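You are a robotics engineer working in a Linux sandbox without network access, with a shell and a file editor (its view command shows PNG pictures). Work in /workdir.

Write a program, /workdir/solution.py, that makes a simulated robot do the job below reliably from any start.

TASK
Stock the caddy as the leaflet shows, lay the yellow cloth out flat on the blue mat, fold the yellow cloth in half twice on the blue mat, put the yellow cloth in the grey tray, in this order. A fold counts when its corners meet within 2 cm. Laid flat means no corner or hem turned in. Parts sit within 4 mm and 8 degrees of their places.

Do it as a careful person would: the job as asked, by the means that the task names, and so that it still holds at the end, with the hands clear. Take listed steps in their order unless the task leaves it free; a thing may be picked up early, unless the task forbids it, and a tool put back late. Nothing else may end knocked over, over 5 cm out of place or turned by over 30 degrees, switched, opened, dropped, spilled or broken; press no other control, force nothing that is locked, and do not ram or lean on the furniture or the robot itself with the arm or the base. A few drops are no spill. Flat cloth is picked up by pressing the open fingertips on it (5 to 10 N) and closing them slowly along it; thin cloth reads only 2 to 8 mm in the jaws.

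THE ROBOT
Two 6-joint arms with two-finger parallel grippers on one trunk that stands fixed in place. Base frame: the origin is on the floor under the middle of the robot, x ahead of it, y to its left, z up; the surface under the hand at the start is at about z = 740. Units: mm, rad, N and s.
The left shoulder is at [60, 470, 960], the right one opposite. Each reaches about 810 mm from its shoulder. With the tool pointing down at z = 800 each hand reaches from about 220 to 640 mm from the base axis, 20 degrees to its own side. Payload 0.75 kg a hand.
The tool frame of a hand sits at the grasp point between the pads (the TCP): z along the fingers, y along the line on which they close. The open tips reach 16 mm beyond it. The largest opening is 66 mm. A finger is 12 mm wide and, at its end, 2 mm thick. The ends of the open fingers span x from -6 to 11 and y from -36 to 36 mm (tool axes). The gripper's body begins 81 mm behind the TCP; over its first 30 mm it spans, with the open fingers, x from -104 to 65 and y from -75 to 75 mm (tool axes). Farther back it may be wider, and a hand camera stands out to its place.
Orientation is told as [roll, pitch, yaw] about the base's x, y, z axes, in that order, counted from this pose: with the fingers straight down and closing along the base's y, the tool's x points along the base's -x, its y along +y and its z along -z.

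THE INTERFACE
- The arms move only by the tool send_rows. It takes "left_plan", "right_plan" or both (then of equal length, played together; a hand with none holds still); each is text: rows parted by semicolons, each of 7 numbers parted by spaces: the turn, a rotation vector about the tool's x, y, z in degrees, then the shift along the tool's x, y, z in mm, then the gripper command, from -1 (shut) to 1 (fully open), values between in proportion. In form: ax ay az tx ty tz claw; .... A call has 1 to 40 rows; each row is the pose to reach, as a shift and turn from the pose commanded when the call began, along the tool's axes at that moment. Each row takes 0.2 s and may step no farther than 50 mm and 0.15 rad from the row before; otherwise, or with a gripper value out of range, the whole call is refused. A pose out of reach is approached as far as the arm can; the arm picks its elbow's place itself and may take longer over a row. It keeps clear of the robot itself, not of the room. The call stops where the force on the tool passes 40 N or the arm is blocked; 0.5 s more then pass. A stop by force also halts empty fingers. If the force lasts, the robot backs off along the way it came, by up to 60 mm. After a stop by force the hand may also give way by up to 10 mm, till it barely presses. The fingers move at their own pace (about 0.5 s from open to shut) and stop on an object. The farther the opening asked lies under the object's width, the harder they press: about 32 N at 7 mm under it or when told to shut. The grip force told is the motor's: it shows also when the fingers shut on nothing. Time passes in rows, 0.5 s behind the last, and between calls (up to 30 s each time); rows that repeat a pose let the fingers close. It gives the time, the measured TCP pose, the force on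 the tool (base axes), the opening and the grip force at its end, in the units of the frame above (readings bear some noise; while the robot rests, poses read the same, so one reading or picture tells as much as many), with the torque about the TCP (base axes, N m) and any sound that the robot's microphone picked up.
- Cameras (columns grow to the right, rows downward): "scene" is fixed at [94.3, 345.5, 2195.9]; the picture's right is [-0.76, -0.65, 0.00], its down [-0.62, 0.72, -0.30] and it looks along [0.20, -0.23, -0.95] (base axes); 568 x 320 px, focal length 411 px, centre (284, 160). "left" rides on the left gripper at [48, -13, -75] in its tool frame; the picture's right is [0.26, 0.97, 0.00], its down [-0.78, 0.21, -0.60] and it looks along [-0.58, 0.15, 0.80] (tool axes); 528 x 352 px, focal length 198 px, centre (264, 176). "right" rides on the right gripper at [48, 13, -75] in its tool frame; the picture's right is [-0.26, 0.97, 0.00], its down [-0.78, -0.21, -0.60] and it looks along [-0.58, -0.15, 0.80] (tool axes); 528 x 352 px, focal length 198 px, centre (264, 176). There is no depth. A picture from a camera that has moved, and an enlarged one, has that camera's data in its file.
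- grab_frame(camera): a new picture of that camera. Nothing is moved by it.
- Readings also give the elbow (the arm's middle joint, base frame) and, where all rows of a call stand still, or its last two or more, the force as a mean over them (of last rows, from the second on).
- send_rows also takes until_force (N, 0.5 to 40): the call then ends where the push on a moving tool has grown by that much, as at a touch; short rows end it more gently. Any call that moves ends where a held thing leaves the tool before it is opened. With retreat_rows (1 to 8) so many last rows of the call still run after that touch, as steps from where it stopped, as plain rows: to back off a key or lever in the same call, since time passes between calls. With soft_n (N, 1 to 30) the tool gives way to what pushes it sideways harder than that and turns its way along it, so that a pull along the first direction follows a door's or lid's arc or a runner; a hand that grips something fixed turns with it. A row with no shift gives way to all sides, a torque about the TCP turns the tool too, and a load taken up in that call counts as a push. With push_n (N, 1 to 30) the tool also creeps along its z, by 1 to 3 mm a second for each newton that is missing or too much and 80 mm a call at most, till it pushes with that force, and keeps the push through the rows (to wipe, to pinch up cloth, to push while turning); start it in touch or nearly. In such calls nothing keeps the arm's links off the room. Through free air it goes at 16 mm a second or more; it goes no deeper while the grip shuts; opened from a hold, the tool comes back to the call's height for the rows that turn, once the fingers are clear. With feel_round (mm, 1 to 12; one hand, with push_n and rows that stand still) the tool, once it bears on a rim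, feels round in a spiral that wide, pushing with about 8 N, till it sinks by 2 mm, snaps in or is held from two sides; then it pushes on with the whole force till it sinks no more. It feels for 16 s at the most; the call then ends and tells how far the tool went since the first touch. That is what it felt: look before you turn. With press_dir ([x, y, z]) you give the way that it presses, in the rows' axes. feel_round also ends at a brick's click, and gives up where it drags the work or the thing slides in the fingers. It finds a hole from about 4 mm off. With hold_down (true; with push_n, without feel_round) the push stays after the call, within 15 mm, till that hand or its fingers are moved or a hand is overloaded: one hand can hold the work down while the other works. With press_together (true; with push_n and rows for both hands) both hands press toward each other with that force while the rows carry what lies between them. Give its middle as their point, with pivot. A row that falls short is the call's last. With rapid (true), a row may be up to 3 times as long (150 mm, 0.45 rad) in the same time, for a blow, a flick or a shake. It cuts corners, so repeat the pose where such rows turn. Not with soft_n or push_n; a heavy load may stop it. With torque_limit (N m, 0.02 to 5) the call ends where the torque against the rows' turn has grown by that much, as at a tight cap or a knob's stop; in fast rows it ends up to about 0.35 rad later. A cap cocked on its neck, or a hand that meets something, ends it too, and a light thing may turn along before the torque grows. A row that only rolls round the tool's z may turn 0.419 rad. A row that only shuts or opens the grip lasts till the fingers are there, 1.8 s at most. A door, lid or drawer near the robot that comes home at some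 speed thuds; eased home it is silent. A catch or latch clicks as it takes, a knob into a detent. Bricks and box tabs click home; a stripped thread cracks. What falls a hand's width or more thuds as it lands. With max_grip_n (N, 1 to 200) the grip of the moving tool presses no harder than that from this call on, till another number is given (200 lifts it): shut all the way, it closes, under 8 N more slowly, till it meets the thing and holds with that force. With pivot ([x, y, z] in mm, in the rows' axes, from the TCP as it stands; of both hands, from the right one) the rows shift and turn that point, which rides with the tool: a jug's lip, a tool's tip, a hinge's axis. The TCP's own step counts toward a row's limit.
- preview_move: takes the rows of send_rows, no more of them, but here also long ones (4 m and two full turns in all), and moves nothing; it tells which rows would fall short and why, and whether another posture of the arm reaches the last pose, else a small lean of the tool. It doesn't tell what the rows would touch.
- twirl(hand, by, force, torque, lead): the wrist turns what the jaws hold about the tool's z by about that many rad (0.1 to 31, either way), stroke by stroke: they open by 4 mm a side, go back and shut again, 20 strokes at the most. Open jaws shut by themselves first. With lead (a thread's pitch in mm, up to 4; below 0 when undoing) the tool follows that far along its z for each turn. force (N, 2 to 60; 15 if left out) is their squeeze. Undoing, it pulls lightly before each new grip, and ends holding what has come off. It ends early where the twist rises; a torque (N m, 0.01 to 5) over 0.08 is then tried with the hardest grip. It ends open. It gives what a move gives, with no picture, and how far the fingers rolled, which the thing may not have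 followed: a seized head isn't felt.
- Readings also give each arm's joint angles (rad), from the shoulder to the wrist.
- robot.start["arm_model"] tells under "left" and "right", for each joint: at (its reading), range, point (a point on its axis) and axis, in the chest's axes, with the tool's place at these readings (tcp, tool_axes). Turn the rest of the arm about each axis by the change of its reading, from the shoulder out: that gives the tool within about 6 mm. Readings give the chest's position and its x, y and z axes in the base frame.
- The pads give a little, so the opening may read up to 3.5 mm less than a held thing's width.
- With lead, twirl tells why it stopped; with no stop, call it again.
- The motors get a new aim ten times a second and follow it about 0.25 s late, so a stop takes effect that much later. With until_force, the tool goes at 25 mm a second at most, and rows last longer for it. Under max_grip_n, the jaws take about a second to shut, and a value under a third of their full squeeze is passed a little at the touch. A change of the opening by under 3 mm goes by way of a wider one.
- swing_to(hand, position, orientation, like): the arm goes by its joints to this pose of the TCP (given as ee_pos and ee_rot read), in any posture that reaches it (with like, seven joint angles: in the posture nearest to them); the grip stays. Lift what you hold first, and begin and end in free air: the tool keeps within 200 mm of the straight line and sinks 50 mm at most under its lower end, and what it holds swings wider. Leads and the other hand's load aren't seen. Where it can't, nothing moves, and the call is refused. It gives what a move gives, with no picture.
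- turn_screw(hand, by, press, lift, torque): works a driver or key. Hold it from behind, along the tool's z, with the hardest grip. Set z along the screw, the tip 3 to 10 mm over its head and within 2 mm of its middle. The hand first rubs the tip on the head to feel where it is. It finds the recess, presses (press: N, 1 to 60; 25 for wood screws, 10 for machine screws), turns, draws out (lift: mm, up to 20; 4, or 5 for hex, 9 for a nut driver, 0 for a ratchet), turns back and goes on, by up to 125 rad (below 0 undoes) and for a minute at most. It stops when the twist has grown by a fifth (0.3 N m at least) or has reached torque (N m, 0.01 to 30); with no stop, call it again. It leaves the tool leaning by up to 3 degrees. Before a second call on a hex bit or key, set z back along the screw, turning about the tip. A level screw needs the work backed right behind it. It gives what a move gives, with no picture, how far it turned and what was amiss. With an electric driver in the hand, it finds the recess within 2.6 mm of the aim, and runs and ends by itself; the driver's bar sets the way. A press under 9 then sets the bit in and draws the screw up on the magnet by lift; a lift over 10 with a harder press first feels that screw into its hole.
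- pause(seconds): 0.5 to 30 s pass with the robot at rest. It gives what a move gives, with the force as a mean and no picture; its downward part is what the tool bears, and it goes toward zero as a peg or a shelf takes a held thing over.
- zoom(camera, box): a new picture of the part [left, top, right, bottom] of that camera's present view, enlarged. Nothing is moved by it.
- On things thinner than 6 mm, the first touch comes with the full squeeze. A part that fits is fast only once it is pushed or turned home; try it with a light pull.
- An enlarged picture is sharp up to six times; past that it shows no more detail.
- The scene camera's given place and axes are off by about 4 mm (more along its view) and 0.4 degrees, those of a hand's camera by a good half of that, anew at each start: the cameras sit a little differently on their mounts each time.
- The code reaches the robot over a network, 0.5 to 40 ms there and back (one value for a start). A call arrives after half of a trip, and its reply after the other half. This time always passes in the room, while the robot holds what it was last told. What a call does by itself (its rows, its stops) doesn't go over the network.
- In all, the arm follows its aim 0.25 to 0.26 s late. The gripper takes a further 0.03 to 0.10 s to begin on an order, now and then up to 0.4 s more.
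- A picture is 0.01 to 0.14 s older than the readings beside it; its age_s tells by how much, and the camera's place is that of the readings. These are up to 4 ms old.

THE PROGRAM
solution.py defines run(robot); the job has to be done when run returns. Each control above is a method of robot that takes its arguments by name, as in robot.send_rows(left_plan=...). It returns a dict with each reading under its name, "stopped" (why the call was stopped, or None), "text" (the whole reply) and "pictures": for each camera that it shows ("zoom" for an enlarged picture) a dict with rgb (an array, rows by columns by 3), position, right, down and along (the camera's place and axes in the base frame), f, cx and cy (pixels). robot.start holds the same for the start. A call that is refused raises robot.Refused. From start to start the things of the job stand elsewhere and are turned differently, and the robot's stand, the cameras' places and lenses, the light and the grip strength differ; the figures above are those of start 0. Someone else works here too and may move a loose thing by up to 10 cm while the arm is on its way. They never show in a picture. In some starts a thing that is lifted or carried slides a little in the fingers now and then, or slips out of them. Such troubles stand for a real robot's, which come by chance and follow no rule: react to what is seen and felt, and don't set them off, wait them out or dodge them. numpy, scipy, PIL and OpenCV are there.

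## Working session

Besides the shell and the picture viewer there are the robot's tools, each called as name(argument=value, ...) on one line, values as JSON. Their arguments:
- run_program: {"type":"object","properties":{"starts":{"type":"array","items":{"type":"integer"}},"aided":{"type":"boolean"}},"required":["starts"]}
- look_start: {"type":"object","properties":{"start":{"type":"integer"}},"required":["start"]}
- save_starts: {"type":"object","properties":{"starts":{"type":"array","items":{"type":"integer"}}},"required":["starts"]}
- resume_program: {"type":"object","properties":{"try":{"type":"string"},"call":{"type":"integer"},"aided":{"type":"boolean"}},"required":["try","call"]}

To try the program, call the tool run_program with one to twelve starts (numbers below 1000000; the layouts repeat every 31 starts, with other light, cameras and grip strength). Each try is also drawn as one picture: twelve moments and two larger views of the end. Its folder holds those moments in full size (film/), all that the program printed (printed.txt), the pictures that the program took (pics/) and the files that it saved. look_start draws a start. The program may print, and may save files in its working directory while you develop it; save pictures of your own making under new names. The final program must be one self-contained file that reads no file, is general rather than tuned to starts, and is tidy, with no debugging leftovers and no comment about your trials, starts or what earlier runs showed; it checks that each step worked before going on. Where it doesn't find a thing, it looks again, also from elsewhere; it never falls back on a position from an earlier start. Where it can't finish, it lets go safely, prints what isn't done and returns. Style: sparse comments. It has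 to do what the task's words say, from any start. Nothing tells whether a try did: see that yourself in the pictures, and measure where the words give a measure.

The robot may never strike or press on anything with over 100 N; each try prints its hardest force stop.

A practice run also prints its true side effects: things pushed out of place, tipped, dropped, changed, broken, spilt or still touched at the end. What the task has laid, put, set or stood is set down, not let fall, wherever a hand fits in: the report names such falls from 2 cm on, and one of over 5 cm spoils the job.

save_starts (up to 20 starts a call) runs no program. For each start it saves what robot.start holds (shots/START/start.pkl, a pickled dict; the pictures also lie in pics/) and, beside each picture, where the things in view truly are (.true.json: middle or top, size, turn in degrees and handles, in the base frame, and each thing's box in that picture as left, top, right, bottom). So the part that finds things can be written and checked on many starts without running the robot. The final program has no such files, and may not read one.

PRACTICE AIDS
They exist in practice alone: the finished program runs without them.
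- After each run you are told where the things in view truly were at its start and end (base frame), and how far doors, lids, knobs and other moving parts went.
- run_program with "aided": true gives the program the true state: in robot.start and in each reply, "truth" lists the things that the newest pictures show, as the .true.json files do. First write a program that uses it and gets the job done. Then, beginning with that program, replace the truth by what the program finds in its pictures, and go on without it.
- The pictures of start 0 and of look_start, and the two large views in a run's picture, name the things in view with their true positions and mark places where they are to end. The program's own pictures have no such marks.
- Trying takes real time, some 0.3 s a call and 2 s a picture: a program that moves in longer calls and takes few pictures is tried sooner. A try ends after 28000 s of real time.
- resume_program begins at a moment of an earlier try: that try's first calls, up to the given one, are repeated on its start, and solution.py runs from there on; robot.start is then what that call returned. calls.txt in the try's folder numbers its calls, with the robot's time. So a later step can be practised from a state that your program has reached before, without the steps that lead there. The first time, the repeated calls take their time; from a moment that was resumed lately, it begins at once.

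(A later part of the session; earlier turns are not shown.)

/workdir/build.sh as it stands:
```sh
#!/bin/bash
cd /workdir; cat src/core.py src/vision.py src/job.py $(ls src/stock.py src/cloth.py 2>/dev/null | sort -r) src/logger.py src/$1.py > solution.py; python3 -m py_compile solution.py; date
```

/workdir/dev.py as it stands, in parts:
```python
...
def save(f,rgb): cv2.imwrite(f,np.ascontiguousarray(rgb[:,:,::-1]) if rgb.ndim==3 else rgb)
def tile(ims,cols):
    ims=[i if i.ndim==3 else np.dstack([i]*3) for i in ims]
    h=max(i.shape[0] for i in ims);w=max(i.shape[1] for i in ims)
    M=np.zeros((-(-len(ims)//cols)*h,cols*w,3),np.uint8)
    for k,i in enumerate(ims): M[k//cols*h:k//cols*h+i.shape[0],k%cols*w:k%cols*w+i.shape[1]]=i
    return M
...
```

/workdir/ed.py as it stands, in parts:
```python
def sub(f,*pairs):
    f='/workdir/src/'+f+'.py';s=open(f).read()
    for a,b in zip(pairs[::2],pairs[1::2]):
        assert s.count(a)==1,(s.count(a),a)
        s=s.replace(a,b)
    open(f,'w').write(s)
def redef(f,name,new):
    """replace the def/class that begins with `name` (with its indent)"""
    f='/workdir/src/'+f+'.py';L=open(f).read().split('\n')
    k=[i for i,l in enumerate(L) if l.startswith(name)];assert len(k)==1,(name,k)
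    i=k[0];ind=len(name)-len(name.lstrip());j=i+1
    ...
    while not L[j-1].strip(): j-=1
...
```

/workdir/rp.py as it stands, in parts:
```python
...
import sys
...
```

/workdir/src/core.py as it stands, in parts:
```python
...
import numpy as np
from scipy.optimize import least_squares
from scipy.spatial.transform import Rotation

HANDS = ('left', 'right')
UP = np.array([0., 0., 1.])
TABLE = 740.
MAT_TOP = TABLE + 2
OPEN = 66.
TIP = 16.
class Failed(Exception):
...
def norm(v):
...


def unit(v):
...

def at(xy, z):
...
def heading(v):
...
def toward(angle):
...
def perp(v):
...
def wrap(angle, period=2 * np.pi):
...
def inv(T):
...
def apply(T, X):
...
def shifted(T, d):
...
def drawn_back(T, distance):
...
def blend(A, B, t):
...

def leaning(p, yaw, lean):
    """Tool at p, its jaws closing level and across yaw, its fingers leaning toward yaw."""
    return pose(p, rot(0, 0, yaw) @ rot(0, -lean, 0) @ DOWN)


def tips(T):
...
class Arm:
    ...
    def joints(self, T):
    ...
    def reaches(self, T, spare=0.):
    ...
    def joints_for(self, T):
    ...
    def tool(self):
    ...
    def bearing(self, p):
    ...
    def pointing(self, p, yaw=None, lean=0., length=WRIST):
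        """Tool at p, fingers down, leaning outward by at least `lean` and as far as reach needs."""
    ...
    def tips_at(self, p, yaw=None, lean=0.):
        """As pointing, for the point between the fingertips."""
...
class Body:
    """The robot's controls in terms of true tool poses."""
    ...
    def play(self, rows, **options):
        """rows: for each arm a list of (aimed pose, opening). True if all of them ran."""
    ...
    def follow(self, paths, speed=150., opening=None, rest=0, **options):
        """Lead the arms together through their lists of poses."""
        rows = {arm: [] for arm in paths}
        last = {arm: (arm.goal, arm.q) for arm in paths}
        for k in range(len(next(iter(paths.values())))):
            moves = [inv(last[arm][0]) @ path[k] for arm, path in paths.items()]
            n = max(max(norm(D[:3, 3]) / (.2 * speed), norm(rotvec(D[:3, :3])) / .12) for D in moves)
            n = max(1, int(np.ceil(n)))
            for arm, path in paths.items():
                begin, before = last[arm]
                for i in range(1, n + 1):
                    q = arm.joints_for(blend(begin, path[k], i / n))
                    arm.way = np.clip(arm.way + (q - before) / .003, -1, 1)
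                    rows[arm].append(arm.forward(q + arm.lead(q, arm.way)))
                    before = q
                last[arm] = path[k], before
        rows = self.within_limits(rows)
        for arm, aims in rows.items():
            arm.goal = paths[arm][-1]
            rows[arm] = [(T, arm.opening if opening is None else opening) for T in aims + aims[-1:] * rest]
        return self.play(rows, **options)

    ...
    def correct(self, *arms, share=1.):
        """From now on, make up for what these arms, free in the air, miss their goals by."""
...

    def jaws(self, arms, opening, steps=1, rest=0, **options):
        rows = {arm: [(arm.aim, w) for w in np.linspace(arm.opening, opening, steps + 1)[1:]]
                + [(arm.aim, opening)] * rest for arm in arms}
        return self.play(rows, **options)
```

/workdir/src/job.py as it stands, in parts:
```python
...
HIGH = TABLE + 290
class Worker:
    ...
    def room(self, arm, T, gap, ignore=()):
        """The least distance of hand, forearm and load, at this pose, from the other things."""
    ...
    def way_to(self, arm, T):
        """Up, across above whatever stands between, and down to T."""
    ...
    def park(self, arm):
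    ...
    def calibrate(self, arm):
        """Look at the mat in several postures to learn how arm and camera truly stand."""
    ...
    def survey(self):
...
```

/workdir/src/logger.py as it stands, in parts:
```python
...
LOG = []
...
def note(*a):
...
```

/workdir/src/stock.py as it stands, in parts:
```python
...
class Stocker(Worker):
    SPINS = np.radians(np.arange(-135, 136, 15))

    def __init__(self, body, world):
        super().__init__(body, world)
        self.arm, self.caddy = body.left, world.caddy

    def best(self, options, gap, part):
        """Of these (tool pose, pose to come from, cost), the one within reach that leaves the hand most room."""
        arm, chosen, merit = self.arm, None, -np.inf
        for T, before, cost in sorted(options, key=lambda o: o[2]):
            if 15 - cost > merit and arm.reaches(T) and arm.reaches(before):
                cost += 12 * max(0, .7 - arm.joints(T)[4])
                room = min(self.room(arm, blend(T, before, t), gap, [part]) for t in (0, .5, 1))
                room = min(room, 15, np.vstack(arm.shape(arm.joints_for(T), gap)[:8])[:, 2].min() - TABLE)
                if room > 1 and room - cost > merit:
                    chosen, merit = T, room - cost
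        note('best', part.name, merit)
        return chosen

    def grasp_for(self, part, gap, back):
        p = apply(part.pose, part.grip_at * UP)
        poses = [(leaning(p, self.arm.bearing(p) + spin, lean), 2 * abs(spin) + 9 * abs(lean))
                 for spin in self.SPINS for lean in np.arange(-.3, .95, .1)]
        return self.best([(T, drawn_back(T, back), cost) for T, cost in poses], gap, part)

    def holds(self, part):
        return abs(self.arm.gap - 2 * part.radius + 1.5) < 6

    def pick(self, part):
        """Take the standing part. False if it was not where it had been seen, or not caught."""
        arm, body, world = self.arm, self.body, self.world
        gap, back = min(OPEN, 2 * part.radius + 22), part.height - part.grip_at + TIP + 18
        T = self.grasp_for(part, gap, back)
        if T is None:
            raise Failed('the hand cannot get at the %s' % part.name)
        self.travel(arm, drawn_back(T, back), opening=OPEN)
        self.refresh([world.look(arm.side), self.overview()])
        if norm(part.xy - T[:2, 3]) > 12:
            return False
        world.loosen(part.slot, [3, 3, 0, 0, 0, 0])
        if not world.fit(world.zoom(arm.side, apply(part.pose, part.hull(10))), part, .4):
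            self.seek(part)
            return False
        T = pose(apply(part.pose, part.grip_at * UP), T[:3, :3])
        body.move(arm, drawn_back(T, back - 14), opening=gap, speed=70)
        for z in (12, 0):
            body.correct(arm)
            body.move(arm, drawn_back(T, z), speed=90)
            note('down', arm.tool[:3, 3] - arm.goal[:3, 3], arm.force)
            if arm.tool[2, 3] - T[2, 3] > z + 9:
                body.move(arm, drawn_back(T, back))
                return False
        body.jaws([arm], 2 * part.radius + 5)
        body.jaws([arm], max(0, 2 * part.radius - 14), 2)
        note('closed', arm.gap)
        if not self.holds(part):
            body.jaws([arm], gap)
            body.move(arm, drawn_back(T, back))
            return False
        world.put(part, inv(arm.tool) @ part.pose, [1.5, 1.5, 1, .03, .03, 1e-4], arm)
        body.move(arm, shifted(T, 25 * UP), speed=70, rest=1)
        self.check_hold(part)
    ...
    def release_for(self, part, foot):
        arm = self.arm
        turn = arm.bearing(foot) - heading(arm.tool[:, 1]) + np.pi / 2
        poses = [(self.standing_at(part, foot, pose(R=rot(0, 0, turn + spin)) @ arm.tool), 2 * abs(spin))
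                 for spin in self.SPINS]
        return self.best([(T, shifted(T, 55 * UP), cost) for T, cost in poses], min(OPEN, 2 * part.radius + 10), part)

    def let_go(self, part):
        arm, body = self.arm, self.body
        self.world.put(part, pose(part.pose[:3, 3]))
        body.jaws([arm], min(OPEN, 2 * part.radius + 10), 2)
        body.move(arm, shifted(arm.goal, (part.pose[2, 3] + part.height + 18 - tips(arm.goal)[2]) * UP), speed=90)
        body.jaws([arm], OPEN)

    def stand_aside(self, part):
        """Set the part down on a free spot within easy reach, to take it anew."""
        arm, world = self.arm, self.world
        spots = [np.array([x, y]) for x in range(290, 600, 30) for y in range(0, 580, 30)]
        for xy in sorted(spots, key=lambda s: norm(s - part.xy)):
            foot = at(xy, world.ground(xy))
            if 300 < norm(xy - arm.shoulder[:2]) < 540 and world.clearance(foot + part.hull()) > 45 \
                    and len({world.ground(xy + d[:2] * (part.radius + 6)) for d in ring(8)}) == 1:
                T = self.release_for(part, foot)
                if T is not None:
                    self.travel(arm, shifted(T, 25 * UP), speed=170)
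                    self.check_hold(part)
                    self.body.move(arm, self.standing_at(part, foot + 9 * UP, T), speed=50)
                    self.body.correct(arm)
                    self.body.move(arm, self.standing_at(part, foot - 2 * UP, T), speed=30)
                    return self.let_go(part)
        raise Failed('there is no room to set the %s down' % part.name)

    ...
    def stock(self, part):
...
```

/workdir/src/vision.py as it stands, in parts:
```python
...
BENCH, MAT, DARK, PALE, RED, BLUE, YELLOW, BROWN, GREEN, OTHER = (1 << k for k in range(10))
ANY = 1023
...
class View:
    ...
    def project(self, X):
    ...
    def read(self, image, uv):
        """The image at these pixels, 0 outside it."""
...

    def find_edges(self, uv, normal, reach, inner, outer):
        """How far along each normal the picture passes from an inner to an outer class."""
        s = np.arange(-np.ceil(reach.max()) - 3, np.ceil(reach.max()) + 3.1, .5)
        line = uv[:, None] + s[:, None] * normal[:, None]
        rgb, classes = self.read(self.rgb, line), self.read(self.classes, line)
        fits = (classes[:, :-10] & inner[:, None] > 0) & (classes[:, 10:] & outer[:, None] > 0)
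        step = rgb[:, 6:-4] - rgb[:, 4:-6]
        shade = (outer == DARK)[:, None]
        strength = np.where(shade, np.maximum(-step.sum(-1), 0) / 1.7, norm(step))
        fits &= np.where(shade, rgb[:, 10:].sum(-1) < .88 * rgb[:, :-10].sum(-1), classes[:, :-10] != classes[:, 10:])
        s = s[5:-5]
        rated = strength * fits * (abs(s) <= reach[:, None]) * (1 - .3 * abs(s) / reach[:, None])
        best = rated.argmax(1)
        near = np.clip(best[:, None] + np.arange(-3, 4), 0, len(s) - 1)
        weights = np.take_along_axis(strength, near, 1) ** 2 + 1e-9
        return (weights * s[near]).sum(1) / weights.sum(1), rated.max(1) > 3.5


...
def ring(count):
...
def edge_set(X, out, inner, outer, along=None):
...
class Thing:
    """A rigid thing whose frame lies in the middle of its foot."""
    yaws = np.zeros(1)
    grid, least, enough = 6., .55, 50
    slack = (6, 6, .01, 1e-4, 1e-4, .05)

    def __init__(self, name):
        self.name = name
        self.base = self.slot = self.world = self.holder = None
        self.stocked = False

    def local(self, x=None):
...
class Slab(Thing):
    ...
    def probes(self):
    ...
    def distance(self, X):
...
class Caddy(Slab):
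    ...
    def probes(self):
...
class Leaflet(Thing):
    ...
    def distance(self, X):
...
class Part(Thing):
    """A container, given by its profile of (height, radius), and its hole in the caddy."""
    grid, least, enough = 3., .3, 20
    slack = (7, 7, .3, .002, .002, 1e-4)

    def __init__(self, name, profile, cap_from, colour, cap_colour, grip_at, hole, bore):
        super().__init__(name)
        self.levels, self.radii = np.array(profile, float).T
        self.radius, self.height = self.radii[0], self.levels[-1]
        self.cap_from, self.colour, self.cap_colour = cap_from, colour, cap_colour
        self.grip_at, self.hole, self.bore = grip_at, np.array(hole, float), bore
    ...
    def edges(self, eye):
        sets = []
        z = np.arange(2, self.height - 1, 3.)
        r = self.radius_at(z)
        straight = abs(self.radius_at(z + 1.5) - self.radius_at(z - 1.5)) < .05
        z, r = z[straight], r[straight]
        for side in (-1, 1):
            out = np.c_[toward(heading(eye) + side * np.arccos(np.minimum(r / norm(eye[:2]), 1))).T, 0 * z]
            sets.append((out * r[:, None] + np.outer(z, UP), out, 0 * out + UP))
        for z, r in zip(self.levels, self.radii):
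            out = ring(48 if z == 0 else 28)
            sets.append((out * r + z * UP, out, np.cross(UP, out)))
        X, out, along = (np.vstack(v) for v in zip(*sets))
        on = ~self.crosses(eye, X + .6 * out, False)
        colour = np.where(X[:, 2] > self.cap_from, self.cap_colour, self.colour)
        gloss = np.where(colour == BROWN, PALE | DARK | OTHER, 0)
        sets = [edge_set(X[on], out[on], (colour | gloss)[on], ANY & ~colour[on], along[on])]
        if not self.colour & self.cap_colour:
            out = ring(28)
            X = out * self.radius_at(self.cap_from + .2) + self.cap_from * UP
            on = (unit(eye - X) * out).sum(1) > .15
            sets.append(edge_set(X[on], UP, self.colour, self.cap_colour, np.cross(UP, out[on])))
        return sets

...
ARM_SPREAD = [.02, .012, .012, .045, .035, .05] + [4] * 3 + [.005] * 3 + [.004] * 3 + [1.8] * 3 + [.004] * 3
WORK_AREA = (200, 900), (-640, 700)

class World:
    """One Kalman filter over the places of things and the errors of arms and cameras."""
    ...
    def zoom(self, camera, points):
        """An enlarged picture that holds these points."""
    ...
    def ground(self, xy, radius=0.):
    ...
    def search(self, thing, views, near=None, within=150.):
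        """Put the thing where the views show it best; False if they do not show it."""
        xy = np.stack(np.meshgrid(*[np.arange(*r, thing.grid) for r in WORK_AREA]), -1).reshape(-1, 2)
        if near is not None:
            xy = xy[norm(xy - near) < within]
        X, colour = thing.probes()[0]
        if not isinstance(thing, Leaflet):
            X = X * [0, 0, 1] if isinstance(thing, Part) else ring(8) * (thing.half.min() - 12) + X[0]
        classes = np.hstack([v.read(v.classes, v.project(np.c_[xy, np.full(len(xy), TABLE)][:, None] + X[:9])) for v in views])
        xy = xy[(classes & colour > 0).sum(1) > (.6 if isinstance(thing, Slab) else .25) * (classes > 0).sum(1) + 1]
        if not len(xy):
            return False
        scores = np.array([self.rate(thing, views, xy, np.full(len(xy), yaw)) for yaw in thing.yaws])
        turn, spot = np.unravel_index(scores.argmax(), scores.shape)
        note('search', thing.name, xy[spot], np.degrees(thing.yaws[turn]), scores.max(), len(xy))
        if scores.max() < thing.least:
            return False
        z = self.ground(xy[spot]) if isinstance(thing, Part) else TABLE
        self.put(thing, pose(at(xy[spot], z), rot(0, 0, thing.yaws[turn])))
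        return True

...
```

View /workdir/v/a.png

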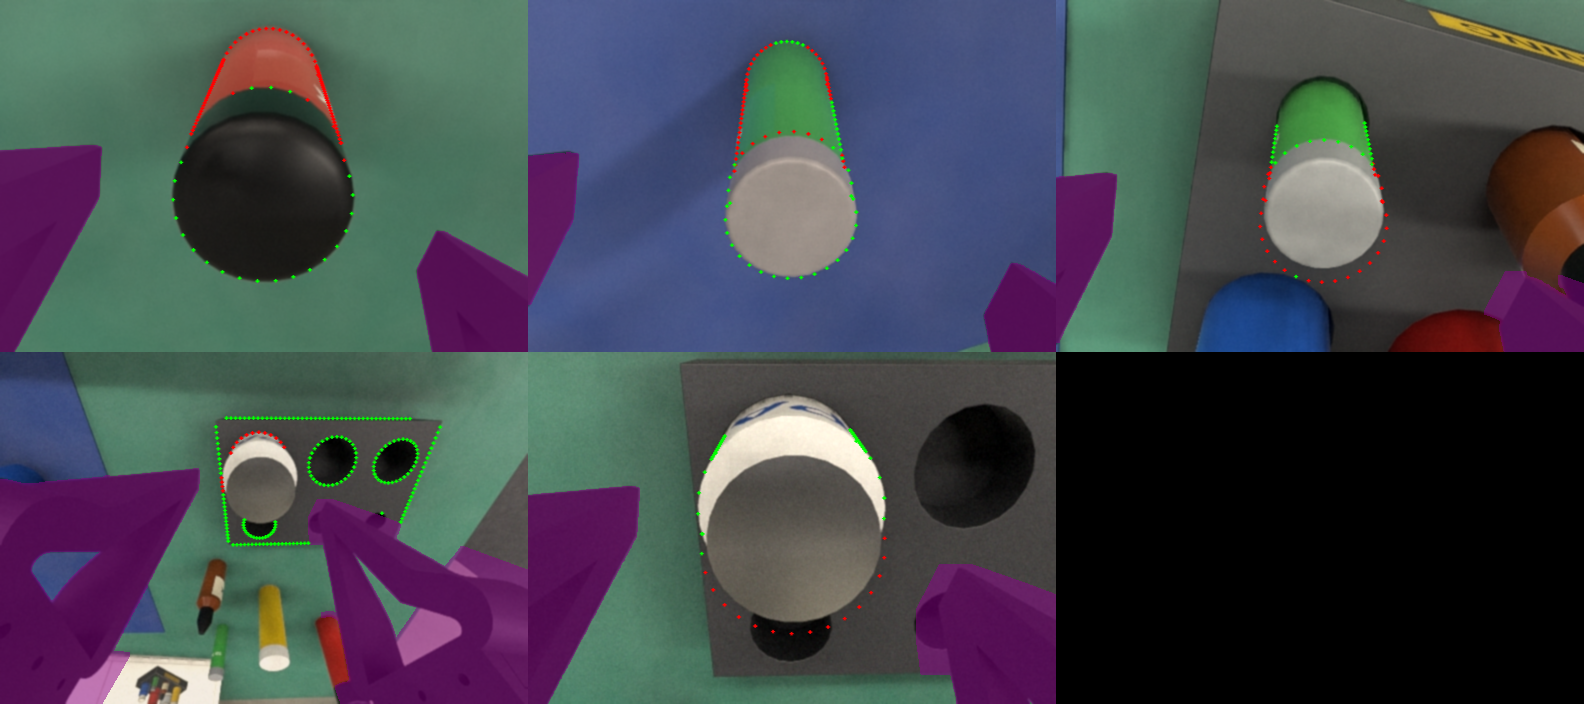

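```bash
cd /workdir && grep ' hold ' runs/012*/notes.txt | sed 's/\[\([0-9]*\)\] hold/ \1/;s/[][]/ /g' | awk '($3*$3+$4*$4+$5*$5>9)||($6*$6+$7*$7>6)' | sed 's/  */ /g' | cut -c10- | head; grep -A1 -h 'GONE alc' runs/012*/notes.txt; python3 - <<'E'
from ed import *
sub('vision',"""def find_edges(self, uv, normal, reach, inner, outer):
        \"\"\"How far along each normal the picture passes from an inner to an outer class.\"\"\"""","""def find_edges(self, uv, normal, reach, inner, outer, lenience):
        \"\"\"How far along each normal the picture has an edge, at best from an inner to an outer class.\"\"\"""",
"rated = strength * fits * (abs(s)","rated = strength * np.maximum(fits, lenience) * (abs(s)",
"normal, reach, inner, outer)\n","normal, reach, inner, outer, thing.lenience)\n",
"grid, least, enough = 6., .55, 50","grid, least, enough, lenience = 6., .55, 50, 0.",
"grid, least, enough = 3., .3, 20","grid, least, enough, lenience = 3., .3, 20, .45",
"""        gloss = np.where(colour == BROWN, PALE | DARK | OTHER, 0)
        sets = [edge_set(X[on], out[on], (colour | gloss)[on], ANY & ~colour[on], along[on])]""","""        sets = [edge_set(X[on], out[on], colour[on], ANY & ~colour[on], along[on])]""",
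"""        X, colour = thing.probes()[0]
""","""        for other in self.things[1:3]:
            if other.base is not None and other is not thing:
                xy = xy[other.distance(apply(inv(other.pose), np.c_[xy, np.full(len(xy), TABLE)])) > 0]
        X, colour = thing.probes()[0]
""","""        classes = np.hstack([v.read(v.classes, v.project(np.c_[xy, np.full(len(xy), TABLE)][:, None] + X[:9])) for v in views])
        xy = xy[(classes & colour > 0).sum(1) > (.6 if isinstance(thing, Slab) else .25) * (classes > 0).sum(1) + 1]
""","""        X = np.c_[xy, np.full(len(xy), TABLE)][:, None] + X[:9]
        classes = np.hstack([view.read(view.classes, view.project(X)) for view in views])
        xy = xy[(classes & colour > 0).sum(1) > (.6 if isinstance(thing, Slab) else .25) * (classes > 0).sum(1) + .5]
""","X = X * [0, 0, 1] if","X = X[::3] * UP if",
"WORK_AREA = (200, 900), (-640, 700)","WORK_AREA = (200, 900), (-640, 680)")
sub('stock',"np.arange(-135, 136, 15)","np.arange(-165, 166, 15)",
"def best(self, options, gap, part):","def best(self, options, gap, ignore):","gap, [part]) for t","gap, ignore) for t","note('best', part.name, merit)","note('best', ignore[0].name, merit)",
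"2 * part.radius + 10), part)","2 * part.radius + 10), [part])",
"""        if T is None:
            raise Failed('the hand cannot get at the %s' % part.name)
""","""        if T is None:
            self.clear_way_to(part, gap, back)
            return False
""","    def stand_aside(self, part):","    def stand_aside(self, part, away_from=(0, 0)):",
"for x in range(290, 600, 30) for y in range(0, 580, 30)]","for x in range(290, 600, 30) for y in range(0, 580, 30)\n                 if norm(np.subtract((x, y), away_from)) > 240]",
"    def holds(self",'''    def clear_way_to(self, part, gap, back):
        nearer = [p for p in self.world.parts if not p.stocked and norm(p.xy - part.xy) < 230
                  and norm(p.xy - self.arm.shoulder[:2]) < norm(part.xy - self.arm.shoulder[:2])]
        if not nearer:
            raise Failed('the hand cannot get at the %s' % part.name)
        other = min(nearer, key=lambda p: (self.grasp_for(part, gap, back, p) is None, norm(p.xy - part.xy)))
        if self.pick(other):
            self.stand_aside(other, part.xy)

    def holds(self''')
redef('stock','    def grasp_for','''
    def grasp_for(self, part, gap, back, *ignore):
        p = apply(part.pose, part.grip_at * UP)
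        poses = [(leaning(p, self.arm.bearing(p) + spin, lean), 2 * abs(spin) + 9 * abs(lean))
                 for spin in self.SPINS for lean in np.arange(-.9, .95, .1) if lean * np.cos(spin) > -.35]
        return self.best([(T, drawn_back(T, back), cost) for T, cost in poses], gap, [part, *ignore])
''')
E
python3 rp.py 012_start2:50 012_start0:158:181 012_start8:49 012_start1:19 | grep -v '19\] [fs]'
```

```text
start0/notes.txt: 192 -1.4 -0.09 -2.94 0.2 1.11 -0. 19.70
start0/notes.txt: 413 -2.39 1.59 -3.77 1.63 1.86 -0. 19.70
start18/notes.txt: 59 -1.57 1.72 -3.39 4.63 5.35 0.02 41.20
start2/notes.txt: 32 0.98 -0.87 -4.65 -0.63 -0.35 0. 50.80
start4/notes.txt: 87 -0.21 0. -3.58 0.09 -0.08 -0. 36.20
start5/notes.txt: 32 0.81 -0.34 -3.4 -0.2 -0.32 0. 51.00
start5/notes.txt: 210 -3.35 0.85 6.89 0.11 0.18 -0. 19.70
start5/notes.txt: 253 -3.17 0.09 7.17 -0.01 0.08 -0. 19.70
start5/notes.txt: 280 -0.23 -0.65 6.34 -0.73 -1.39 0. 19.70
start5/notes.txt: 323 -4.01 0.85 7.74 -0.09 0.03 -0. 19.70
[22] GONE alcohol dispenser
[22] search alcohol dispenser [254. 314.] 0.00 0.47 477
end 50 StopIteration()
[50] fit flux remover can left 112 / 116 rms 0.65 y 1.83 d [-1.48 -0.86 0.18 0. 0.08 0. ]
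[158] fit solder tube left 94 / 102 rms 1.08 y 1.02 d [-0.73 0.72 -0.09 -0.05 -0.04 0. ]
[181] fit solder tube left 52 / 58 rms 1.09 y 0.69 d [-0.01 -0.09 -1.81 -0.13 0.63 0. ]
[181] sits [-0. -0.14 -1.81]
end 49 StopIteration()
[49] fit alcohol dispenser left 49 / 53 rms 0.53 y 0.09 d [-0.01 -0. -0.31 -0.03 0.07 -0. ]
[49] sits [-0.07 -0.02 -0.31]
[49] best flux remover can 15.00
end 19 StopIteration()
[19] best alcohol dispenser -inf
[19] best alcohol dispenser -inf
[19] best alcohol dispenser 3.96
[19] best alcohol dispenser -inf
[19] best swab tube 8.41
```

```bash
cd /workdir
python3 - <<'E'
from ed import *
sub('core',"from scipy.optimize import least_squares\n","from scipy.optimize import least_squares\nfrom scipy.spatial import cKDTree\n")
redef('core','    def jaws','''
    def jaws(self, arms, opening, steps=1, sink=0.):
        """Open or shut in even steps; rows that also move the hand keep an even pace."""
        shares = np.arange(1, steps + 1) / steps
        return self.play({arm: [(shifted(arm.aim, -sink * t * UP), arm.opening + t * (opening - arm.opening))
                                for t in [*shares, 1]] for arm in arms})
''')
sub('core',"""        rows = {arm: [] for arm in paths}
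""","""        count = max(len(path) for path in paths.values())
        paths = {arm: resampled([arm.goal, *path], count) for arm, path in paths.items()}
        rows = {arm: [] for arm in paths}
""","for k in range(len(next(iter(paths.values())))):","for k in range(count):",
"def leaning(",'''def resampled(poses, count):
    places = np.arange(1, count) * (len(poses) - 1) / count
    return [blend(poses[int(t)], poses[int(t) + 1], t % 1) for t in places] + poses[-1:]


def leaning(''')
sub('stock',"2 * part.radius - 14), 2)","2 * part.radius - 14))","2 * part.radius + 10), 2)","2 * part.radius + 10))")
E
cat > src/cloth.py <<'E'


# ---------------------------------------------------------------- the cloth

SIDE = 270.


class Shape:
    """The cloth's outline on the bench, anticlockwise, a point each millimetre."""

    def __init__(self, view, middle, half):
        steps = np.arange(-half, half)
        xy = np.stack(np.meshgrid(steps, steps), -1) + middle
        uv = view.project(np.dstack([xy, np.full(xy.shape[:2], MAT_TOP + 2)]))
        self.rgb, classes = view.read(view.rgb, uv), view.read(view.classes, uv)
        self.origin = xy[0, 0]
        mask = cv2.morphologyEx(np.uint8(classes == YELLOW), cv2.MORPH_CLOSE, np.ones((3, 3), np.uint8))
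        contours = cv2.findContours(mask, cv2.RETR_EXTERNAL, cv2.CHAIN_APPROX_NONE)[0]
        contour = max(contours, key=cv2.contourArea, default=None)
        self.area = 0 if contour is None else cv2.contourArea(contour)
        self.whole = False
        if self.area < 5000:
            return
        u, v = contour[::-1, 0].T
        unseen = cv2.dilate(np.pad(np.uint8(classes == 0)[1:-1, 1:-1], 1, constant_values=1), np.ones((7, 7), np.uint8))
        self.whole = unseen[v, u].sum() < 4
        points = np.mean([np.roll(np.c_[u, v], k, 0) for k in range(-2, 3)], 0) + self.origin
        run = np.r_[0, np.cumsum(norm(np.diff(points, axis=0)))]
        self.points = np.array([np.interp(np.arange(run[-1]), run, c) for c in points.T]).T
        moments = cv2.moments(np.float32(self.points))
        self.middle = np.array([moments['m10'], moments['m01']]) / moments['m00']

    def point(self, i):
        return self.points[np.asarray(i) % len(self.points)]

    def nearest(self, xy):
        return int(norm(self.points - xy).argmin())

    def farthest(self, direction):
        return int((self.points @ direction).argmax())

    def inward(self, i, span=25):
        return perp(unit(self.point(i + span) - self.point(i - span)))

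    def angles(self, span):
        """The inner angle at each point, between the points that far before and after it."""
        after, before = (np.roll(self.points, k, 0) - self.points for k in (-span, span))
        return (heading(before.T) - heading(after.T)) % (2 * np.pi)

    def straight(self, i, sense):
        """How far the outline runs straight on from a point."""
        for n in range(30, int(SIDE) + 20, 4):
            d = self.point(i + sense * np.arange(n)) - self.point(i)
            if (sense * d @ -perp(unit(d[-1]))).max() > 9:
                return int((sense * d @ -perp(unit(d[-1]))).argmax())
        return n


class Folder(Worker):
    def __init__(self, body, world):
        super().__init__(body, world)
        self.arms = [body.left, body.right]
        self.centre = world.mat.xy

    def travel_both(self, poses, **options):
        for arm in poses:
            arm.trim *= .5
        ways = {arm: self.way_to(arm, T) for arm, T in poses.items()}
        return self.body.follow(ways, **{'speed': 230., **options})

    def aside(self, arm, turn=0.):
        side = np.sign(arm.shoulder[1])
        return arm.pointing(at(arm.shoulder[:2] + 300 * toward(side * turn), HIGH - 40))

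    def see(self, middle=None, half=290):
        """The cloth's shape, with both arms out of the scene camera's way."""
        middle = self.centre if middle is None else middle
        for turn, wider in ((0, 0), (.5, 100), (1, 300)):
            self.travel_both({arm: self.aside(arm, turn) for arm in self.arms}, opening=OPEN)
            view = self.world.zoom('scene', at(middle, TABLE) + ring(12) * (half + wider))
            shape = Shape(view, middle, half + wider)
            show(self, shape)  # DEV
            if shape.whole:
                return shape
        if shape.area < 5000:
            raise Failed('the yellow cloth was not found')
        return shape

    def apart(self, poses, gap=OPEN):
        a, b = (np.vstack(arm.shape(arm.joints_for(T), gap)[:9]) for arm, T in poses.items())
        return cKDTree(a).query(b)[0].min()

    def pinch_options(self, arm, xy, across, freedom=.8):
        """Poses with the fingertips on the bench at xy that close about along `across`, cheapest first."""
        options, bearing = [], arm.bearing(xy)
        for flip, off in itertools.product((0, np.pi), np.arange(-freedom, freedom + .01, .2)):
            spin = wrap(heading(perp(across)) + flip + off - bearing)
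            for lean in np.arange(-.8, .81, .1):
                T = leaning(at(xy, self.world.ground(xy)), bearing + spin, lean)
                T = shifted(drawn_back(T, TIP), 6 * abs(np.sin(lean)) * UP)
                if abs(spin) < 2.2 and arm.reaches(shifted(T, 40 * UP)) and arm.joints(T)[4] > .4:
                    options.append((T, 10 * abs(off) + 2 * abs(spin) + 8 * abs(lean)))
        options.sort(key=lambda o: o[1])
        return list(itertools.islice((o for o in options if self.room(arm, o[0], OPEN) > 6), 40))

    def plan_pinch(self, spots):
        """The cheapest poses, one for each of these (arm, xy, across), that keep the hands apart."""
        options = [self.pinch_options(*spot) for spot in spots]
        for choice in sorted(itertools.product(*options), key=lambda c: sum(cost for _, cost in c)):
            poses = {spot[0]: T for spot, (T, _) in zip(spots, choice)}
            if len(poses) == 1 or self.apart(poses) > 22:
                return poses, sum(cost for _, cost in choice)
        return None, np.inf

    def pinch(self, poses, opening=56., press=4., steps=8):
        """Press the open fingertips on the cloth and close them slowly. True if every hand caught it."""
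        body = self.body
        self.travel_both({arm: shifted(T, 70 * UP) for arm, T in poses.items()}, opening=opening)
        body.follow({arm: [shifted(T, 30 * UP)] for arm, T in poses.items()}, speed=100)
        body.correct(*poses)
        body.follow({arm: [shifted(T, -press * UP)] for arm, T in poses.items()}, speed=60, rest=1)
        for arm in poses: note('press', arm.side, tips(arm.tool) - tips(poses[arm]), arm.force, 'lean', np.degrees(np.arccos(-arm.tool[2, 2])))  # DEV
        body.jaws(poses, 0, steps, sink=1.)
        for arm in poses: note('shut', arm.side, tips(arm.tool) - tips(poses[arm]), arm.force, arm.gap, body.reply['time_s'])  # DEV
        body.follow({arm: [shifted(T, 30 * UP)] for arm, T in poses.items()}, speed=80)
        note('pinched', [arm.gap for arm in poses])
        return self.holding(poses)

    @staticmethod
    def holding(arms):
        return all(arm.gap > .6 for arm in arms)

    @staticmethod
    def yaw_of(arm):
        return heading(arm.goal[:, 1]) - np.pi / 2

    def lead(self, paths, yaws, **options):
        """Lead the fingertips through these points. False if the cloth got away."""
        ways = {arm: [arm.goal] for arm in paths}
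        for arm, points in paths.items():
            for p, yaw in zip(points, np.broadcast_to(yaws[arm], len(points))):
                spin = np.clip(wrap(yaw - arm.bearing(p)), -2.6, 2.6)
                ways[arm].append(arm.tips_at(p, arm.bearing(p) + spin, self.lean))
        return self.body.follow({arm: way[1:] for arm, way in ways.items()}, **options) and self.holding(paths)

    def release(self, arms, opening=50.):
        self.body.jaws(arms, opening, 4, sink=.5)
        self.body.follow({arm: [drawn_back(arm.goal, 25), shifted(drawn_back(arm.goal, 45), 40 * UP)] for arm in arms})

    def lay(self, ends, yaws, way, length, drag=50.):
        """Trail the hanging cloth over the mat along `way`, sinking till the fingertips lie at their ends."""
        track = [(-length - drag, length + 15), (-length + 15, length - 35), (-.6 * length, .63 * length),
                 (-.3 * length, .3 * length), (-30, 25), (0, 6)]
        paths = {arm: [at(end + s * way, MAT_TOP + z) for s, z in track] for arm, end in ends.items()}
        return self.lead({arm: path[:1] for arm, path in paths.items()}, yaws, speed=180, rest=2) \
            and self.lead({arm: path[1:] for arm, path in paths.items()}, yaws, speed=140)

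    def spot(self, shape, i, inset=16.):
        inward = shape.inward(i)
        return shape.point(i) + inset * inward, perp(inward)

    def trail(self, shape, i, length):
        """Lift the cloth by one point of its outline and lay it out behind that point."""
        poses = min((self.plan_pinch([(arm, *self.spot(shape, i))]) for arm in self.arms), key=lambda plan: plan[1])[0]
        if poses is None:
            return None
        (arm,), self.lean = poses, 0.
        way = unit([.5, np.sign(arm.shoulder[1])])
        if arm is self.body.left:
            way = unit([1, -.3]) if length < 330 else unit([1, 1])
        end = self.centre + way * (length - 110 if arm is self.body.right else length / 2)
        if self.pinch(poses):
            yaws = {arm: self.yaw_of(arm)}
            top = at(tips(arm.goal)[:2] * .7 + .3 * self.centre - [30, 0], MAT_TOP + length + 15)
            self.lead({arm: [top]}, yaws, speed=200) and self.lay({arm: end}, {arm: arm.bearing(end) + wrap(heading(way) - arm.bearing(end), np.pi)}, way, length)
        self.release(poses)
        return end, way

    def stretch(self, middle, span, yaws, most):
        """Part the hands until the cloth between them is taut; how far apart they then are."""
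        lags = []
        while True:
            self.lead({arm: [middle + [0, s * span / 2, 0]] for arm, s in zip(self.arms, (1, -1))}, yaws, speed=60)
            left, right = (tips(arm.tool) for arm in self.arms)
            lags.append(span - norm(left - right))
            note('stretch', span, lags[-1], self.arms[0].force, self.arms[1].force, [arm.gap for arm in self.arms])
            if span >= most or lags[-1] > min(lags) + 9 or not self.holding(self.arms):
                return norm(left - right)
            span = min(span + 14, most)

    def spread(self, shape, pair, way=-1):
        """Lift the cloth by two points of its outline, draw it taut and lay it on the mat."""
        spots = sorted((self.spot(shape, i) for i in pair), key=lambda s: -s[0][1])
        poses, cost = self.plan_pinch([(arm, *spot) for arm, spot in zip(self.arms, spots)])
        note('spread', spots[0][0], spots[1][0], cost)
        if poses is None:
            return None
        if self.pinch(poses):
            chord, middle = spots[0][0] - spots[1][0], (spots[0][0] + spots[1][0]) / 2
            turn, span = np.pi / 2 - heading(chord), norm(chord)
            top = at(self.centre - [way * 100, 0], MAT_TOP + SIDE + 50)
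            self.lean = .55 if span < 200 else .3
            shares = np.linspace(0, 1, 6)[1:]
            yaws = {arm: self.yaw_of(arm) + turn * shares for arm in poses}
            self.lead({arm: [at(middle, MAT_TOP + 60) * (1 - t) + top * t + at(s * span / 2 * toward(heading(chord) + turn * t), 0)
                             for t in shares] for arm, s in zip(self.arms, (1, -1))}, yaws, speed=180)
            yaws = {arm: yaw[-1] for arm, yaw in yaws.items()}
            span = self.stretch(top, span + 4, yaws, SIDE) - 4
            self.lay({arm: self.centre + [way * (SIDE / 2 - 12), s * span / 2] for arm, s in zip(self.arms, (1, -1))},
                     yaws, np.array([way, 0]), SIDE + (SIDE - 40 - span) / 4)
        self.release(poses)
        return True
E
cat >> src/logger.py <<'E'
SHOWN = []
def show(k, s):
    im = np.clip(s.rgb, 0, 255).astype(np.uint8).copy()
    c = [t for t in LOG[-1]['reply'].get('truth', []) if t['name'] == 'yellow cloth']
    if c:
        C = np.array(c[0]['own_corners']); m = [t for t in k.body.robot.start['truth'] if t['name'] == 'blue mat'] or [t for t in LOG[-1]['reply']['truth'] if t['name'] == 'blue mat']
        C[:, :2] += k.world.mat.xy - m[0]['top'][:2]; s.true = C
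        note('cloth', C.astype(int), c[0]['lies_open'], c[0]['top_z'], 'area', s.area ** .5, norm(C - np.roll(C, 1, 0)).astype(int))
        for j, p in enumerate(C): cv2.circle(im, tuple(int(v) for v in p[:2] - s.origin), 5, [(255, 0, 0), (0, 255, 0), (255, 0, 255), (0, 255, 255)][j], 1)
    im = np.ascontiguousarray(im.transpose(1, 0, 2)[::-1, ::-1, ::-1])
    cv2.putText(im, str(len(LOG)), (40, 60), 0, .7, (255, 255, 255), 2)
    cv2.imwrite('top_%03d.png' % len(LOG), im)
E
cat > src/exp4.py <<'E'
@logged
def run(robot):
    b=Body(robot);w=World(b);k=Worker(b,w)
    k.survey();k.park(b.left);k.calibrate(b.right)
    f=Folder(b,w)
    s=f.see(np.array([560,w.mat.xy[1]-330]))
    _pk.dump((w.x,w.P,[t.base for t in w.things],w.gains),open('world.pkl','wb'))
    a=s.angles(25);end,way=f.trail(s,int((norm(s.points-s.middle)-60*a).argmax()),370)
    s=f.see()
    i=int(norm(s.points-end).argmax());n,sense=max((s.straight(i,e),e) for e in(1,-1));note('hem',n,sense)
    if n<90 or not f.spread(s,(i,i+sense*(n-10))):
        end,way=f.trail(s,i+sense*min(n,135),310)
    else: way=np.array([-1,0])
    for _ in range(3):
        s=f.see()
        f.spread(s,[s.farthest(-way+e*perp(way)) for e in(1,-1)]);way=np.array([-1,0])
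    s=f.see()
E
cat > tops.py <<'E'
from dev import *
import sys
rows=[[cv2.resize(cv2.imread(f)[30:-30,30:-30,::-1],(int(sys.argv[1]),)*2,interpolation=cv2.INTER_AREA) for f in sorted(glob.glob(r+'/top_*.png'))] for r in sys.argv[2:]]
n=min(max(map(len,rows)),1900//int(sys.argv[1]));ims=[]
for r in rows: ims+=r+[np.zeros((9,9,3),np.uint8)]*(-len(r)%n)
save('v/a.png',tile(ims,n))
E
./build.sh exp4
```

```text
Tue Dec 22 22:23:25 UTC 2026
```

run_program(starts=[11,16,19], aided=true)

```text
start 11: the program ran to its end; ended at 241 s after 100 calls; force stops 0; side effects: none; picture: runs/013_start11/film.png
truly, at the start (base frame, mm): cleaning caddy middle [391.0, 364.0, 757.0], turned 171.0 degrees; alcohol dispenser middle [719.0, 277.0, 789.0], turned -162.0 degrees; flux remover can middle [537.0, 216.0, 802.0], turned 12.0 degrees; lacquer bottle middle [538.0, 428.0, 786.0], turned 158.0 degrees; swab tube middle [422.0, 209.0, 792.0], turned 158.0 degrees; flux bottle middle [644.0, 214.0, 790.0], turned 168.0 degrees; solder tube middle [545.0, 351.0, 780.0], turned 97.0 degrees; yellow cloth middle [622.0, -383.0, 756.0], its own corners [[563.0, -408.0, 741.0], [620.0, -468.0, 752.0], [736.0, -325.0, 741.0], [566.0, -347.0, 742.0]], 27% lying open; blue mat top [475.0, -40.0, 742.0], turned -90.0 degrees; clean tray top [408.0, -375.0, 744.0], turned -90.0 degrees; grey tray middle [408.0, -375.0, 750.0], turned -90.0 degrees
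truly, at the end (base frame, mm): cleaning caddy middle [391.0, 364.0, 757.0], turned 171.0 degrees; alcohol dispenser middle [719.0, 277.0, 789.0], turned -162.0 degrees; flux remover can middle [537.0, 216.0, 802.0], turned 12.0 degrees; lacquer bottle middle [538.0, 428.0, 786.0], turned 158.0 degrees; swab tube middle [422.0, 209.0, 792.0], turned 158.0 degrees; flux bottle middle [644.0, 214.0, 790.0], turned 168.0 degrees; solder tube middle [545.0, 351.0, 780.0], turned 97.0 degrees; yellow cloth middle [465.0, -43.0, 748.0], its own corners [[624.0, -79.0, 745.0], [360.0, -56.0, 743.0], [402.0, 29.0, 753.0], [518.0, 48.0, 756.0]], 57% lying open; blue mat top [475.0, -40.0, 742.0], turned -90.0 degrees; clean tray top [408.0, -375.0, 744.0], turned -90.0 degrees; grey tray middle [408.0, -375.0, 750.0], turned -90.0 degrees

start 16: the program ran to its end; ended at 183 s after 81 calls; force stops 1, the hardest at 40 N; side effects: none; picture: runs/013_start16/film.png
truly, at the start (base frame, mm): cleaning caddy middle [317.0, 251.0, 757.0], turned -75.0 degrees; alcohol dispenser middle [565.0, 259.0, 789.0], turned 25.0 degrees; flux remover can middle [462.0, 382.0, 802.0], turned -111.0 degrees; lacquer bottle middle [647.0, 182.0, 786.0], turned -179.0 degrees; swab tube middle [506.0, 176.0, 792.0], turned -67.0 degrees; flux bottle middle [435.0, 220.0, 790.0], turned 11.0 degrees; solder tube middle [576.0, 348.0, 780.0], turned 5.0 degrees; yellow cloth middle [633.0, -447.0, 753.0], its own corners [[576.0, -455.0, 740.0], [606.0, -524.0, 748.0], [757.0, -414.0, 741.0], [594.0, -411.0, 744.0]], 27% lying open; blue mat top [425.0, -90.0, 742.0], turned -90.0 degrees; clean tray top [358.0, -425.0, 744.0], turned -90.0 degrees; grey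 tray middle [358.0, -425.0, 750.0], turned -90.0 degrees; leaflet middle [755.0, -62.0, 873.0], turned -90.0 degrees
truly, at the end (base frame, mm): cleaning caddy middle [317.0, 251.0, 757.0], turned -75.0 degrees; alcohol dispenser middle [565.0, 259.0, 789.0], turned 25.0 degrees; flux remover can middle [462.0, 382.0, 802.0], turned -111.0 degrees; lacquer bottle middle [647.0, 182.0, 786.0], turned -179.0 degrees; swab tube middle [506.0, 176.0, 792.0], turned -67.0 degrees; flux bottle middle [435.0, 220.0, 790.0], turned 11.0 degrees; solder tube middle [576.0, 348.0, 780.0], turned 5.0 degrees; yellow cloth middle [346.0, -97.0, 751.0], its own corners [[304.0, 88.0, 749.0], [461.0, -90.0, 748.0], [323.0, -237.0, 746.0], [427.0, -68.0, 744.0]], 33% lying open; blue mat top [425.0, -90.0, 742.0], turned -90.0 degrees; clean tray top [358.0, -425.0, 744.0], turned -90.0 degrees; grey tray middle [358.0, -425.0, 750.0], turned -90.0 degrees

start 19: the program ran to its end; ended at 239 s after 101 calls; force stops 0; side effects: none; picture: runs/013_start19/film.png
truly, at the start (base frame, mm): cleaning caddy middle [357.0, 193.0, 758.0], turned -90.0 degrees; alcohol dispenser middle [500.0, 233.0, 789.0], turned 21.0 degrees; flux remover can middle [635.0, 296.0, 802.0], turned -80.0 degrees; lacquer bottle middle [515.0, 157.0, 786.0], turned -180.0 degrees; swab tube middle [470.0, 350.0, 792.0], turned -146.0 degrees; flux bottle middle [602.0, 183.0, 790.0], turned -152.0 degrees; solder tube middle [331.0, 401.0, 780.0], turned 126.0 degrees; yellow cloth middle [579.0, -457.0, 755.0], its own corners [[561.0, -506.0, 741.0], [599.0, -540.0, 755.0], [650.0, -356.0, 741.0], [531.0, -438.0, 741.0]], 26% lying open; blue mat top [425.0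, -90.0, 742.0], turned -90.0 degrees; clean tray top [358.0, -425.0, 744.0], turned -90.0 degrees; grey tray middle [358.0, -425.0, 750.0], turned -90.0 degrees
truly, at the end (base frame, mm): cleaning caddy middle [357.0, 193.0, 758.0], turned -90.0 degrees; alcohol dispenser middle [500.0, 233.0, 789.0], turned 21.0 degrees; flux remover can middle [635.0, 296.0, 802.0], turned -80.0 degrees; lacquer bottle middle [515.0, 157.0, 786.0], turned -180.0 degrees; swab tube middle [470.0, 350.0, 792.0], turned -146.0 degrees; flux bottle middle [602.0, 183.0, 790.0], turned -152.0 degrees; solder tube middle [331.0, 401.0, 780.0], turned 126.0 degrees; yellow cloth middle [390.0, -88.0, 744.0], its own corners [[247.0, 51.0, 750.0], [516.0, 56.0, 744.0], [535.0, -219.0, 748.0], [258.0, -229.0, 754.0]], 96% lying open; blue mat top [425.0, -90.0, 742.0], turned -90.0 degrees; clean tray top [358.0, -425.0, 744.0], turned -90.0 degrees; grey tray middle [358.0, -425.0, 750.0], turned -90.0 degrees
```

```bash
cd /workdir; tail -qn1 runs/013*/notes.txt; python3 tops.py 310 runs/013_start{11,16,19}; grep -vE 'fit|search' runs/013_start19/notes.txt | sed 's/  */ /g' | cut -c1-140 | head -52; grep -E 'hem|spread|pinched' runs/013_start1{1,6}/notes.txt | cut -d: -f2| sed 's/  */ /g'
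```

```text
[100] real 495.50 cpu 19.40
[81] real 335.69 cpu 22.37
[101] real 486.95 cpu 21.10
[30] cloth [[ 560 -506 741] [ 598 -540 755] [ 649 -356 741] [ 530 -438 741]] 0.26 793.00 area 144.50 [ 74 52 191 144]
[33] press right [1.85 0.91 1.24] [-7.2 -0.6 9.2] lean 11.92
[34] shut right [5.27 2.95 1.58] [ 2.8 1. 10.4] 1.50 78.80
[35] pinched [1.5]
[42] cloth [[ 320 -84 747] [ 412 -174 743] [ 560 -311 745] [ 473 -195 742]] 0.31 781.00 area 151.04 [189 128 201 145]
[42] hem 144 -1
[42] spread [ 327.02 -103.86] [ 436.75 -138.29] 5.41
[45] press left [ 0.5 -1.77 3.39] [-3.5 5.8 10.9] lean 23.80
[45] press right [ 1.98 -0.11 1.24] [-1.9 -1.1 10.9] lean 6.03
[46] shut left [ 2.17 -3.96 3.21] [-4.4 9.4 13.8] 1.50 109.70
[46] shut right [3.03 0.46 1.15] [-2. -2.4 10.8] 3.00 109.70
[47] pinched [1.5, 3.0]
[49] stretch 119.01 1.22 [ 1.4 -1.2 -2.4] [2.7 2.1 1.1] [1.5, 3.0]
[50] stretch 133.01 4.51 [ 2. -2. -1.6] [6.9 5.9 2.7] [1.5, 3.0]
[51] stretch 147.01 13.49 [ 8.2 -11.6 1.7] [5.4 8.1 1.9] [1.5, 3.0]
[57] cloth [[ 278 -30 751] [ 252 -156 743] [ 434 -231 745] [ 322 -170 743]] 0.29 781.00 area 150.46 [146 128 196 127]
[57] spread [274.09 -60.02] [ 408.24 -246.1 ] 3.93
[60] press left [1.94 0.47 1.61] [-3.7 8. 9.9] lean 0.08
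[60] press right [-0.7 0.02 0.57] [-0.6 -1.4 12.5] lean 0.12
[61] shut left [ 0.07 -0.14 1.7 ] [ 0.6 -1.1 1.4] 6.30 142.30
[61] shut right [1.04 1.78 0.75] [0.6 0.9 3. ] 6.70 142.30
[62] pinched [1.5, 1.9]
[64] stretch 233.39 -1.51 [-6.1 5.7 -3.9] [-5. -2.5 -2.2] [1.5, 1.9]
[65] stretch 247.39 -1.24 [-4.5 4.8 -2.9] [7.4 3.9 1.7] [1.5, 1.9]
[66] stretch 261.39 -4.17 [-7.5 6.6 -4.7] [5.4 3.5 1.7] [1.5, 1.9]
[67] stretch 270.00 0.04 [-3.1 2. -2.6] [7.2 4.4 3.4] [1.5, 1.9]
[73] cloth [[ 287 93 752] [ 496 -71 747] [ 351 -235 743] [ 466 -110 751]] 0.43 771.00 area 181.51 [271 266 218 170]
[73] spread [478.76 -72.31] [ 342.86 -219.13] 15.86
[76] press left [ 4.13 -1.67 4.77] [-4.8 7.5 6.1] lean 40.89
[76] press right [-0.31 -0.77 0.2 ] [-4.1 -4.1 21.9] lean 0.24
[77] shut left [-1.26 -8.6 5.13] [-2.5 3.7 5.6] 1.90 183.60
[77] shut right [3. 1.9 0.2] [ 0.3 0. 14. ] 7.00 183.60
[78] pinched [1.9, 7.0]
[80] stretch 204.06 5.56 [-6.1 5.3 -4.3] [8.8 7.5 2.8] [1.9, 6.7]
[81] stretch 218.06 17.17 [ 1.8 -5.4 1.1] [8.6 9.5 3.2] [1.9, 7.0]
[87] cloth [[ 506 77 743] [ 298 22 750] [ 339 -210 746] [ 541 -206 749]] 0.86 762.00 area 263.11 [286 215 236 202]
[87] spread [497.67 61.45] [ 528.93 -195.5 ] 9.86
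[90] press left [ 2.33 -1.99 0.46] [-8.9 8.6 8.7] lean 11.63
[90] press right [-0.37 -1.02 -0.35] [-0.5 -0.4 11.8] lean 0.12
[91] shut left [ 4.14 -4.76 0.53] [-8.7 7.1 6.6] 1.90 221.20
[91] shut right [-0.14 -0.93 -0.34] [-6.5 -4.7 9.9] 1.50 221.20
[92] pinched [1.9, 1.5]
[94] stretch 262.84 2.87 [ 6.8 -8.1 2.1] [6.4 4. 3.3] [1.5, 1.5]
[95] stretch 270.00 4.55 [ 6. -7.1 1.5] [8.4 4.3 3.5] [1.5, 1.5]
[101] cloth [[ 246 50 750] [ 515 55 744] [ 534 -219 748] [ 257 -229 754]] 0.96 754.00 area 277.28 [280 269 275 277]
[101] real 486.95 cpu 21.10
[35] pinched [1.9]
[42] hem 40 -1
[47] pinched [2.0]
[54] spread [480.62 -4.3 ] [413.39 -57.34] 12.52
[59] pinched [1.9, 1.7]
[72] spread [526.08 6.61] [ 519.82 -145.42] 14.74
[77] pinched [1.9, 1.4]
[86] spread [521.53 78.41] [510.91 -82.86] 15.02
[91] pinched [2.2, 1.7]
[35] pinched [1.9]
[42] hem 73 -1
[47] pinched [0.0]
[51] spread [385.29 -37.26] [355.55 -78.2 ] inf
[53] spread [428.63 -72.55] [ 522.15 -297.59] 17.18
[58] pinched [1.9, 1.9]
[68] spread [292.88 94.82] [ 295.78 -221.46] 3.41
[73] pinched [1.9, 1.9]
```

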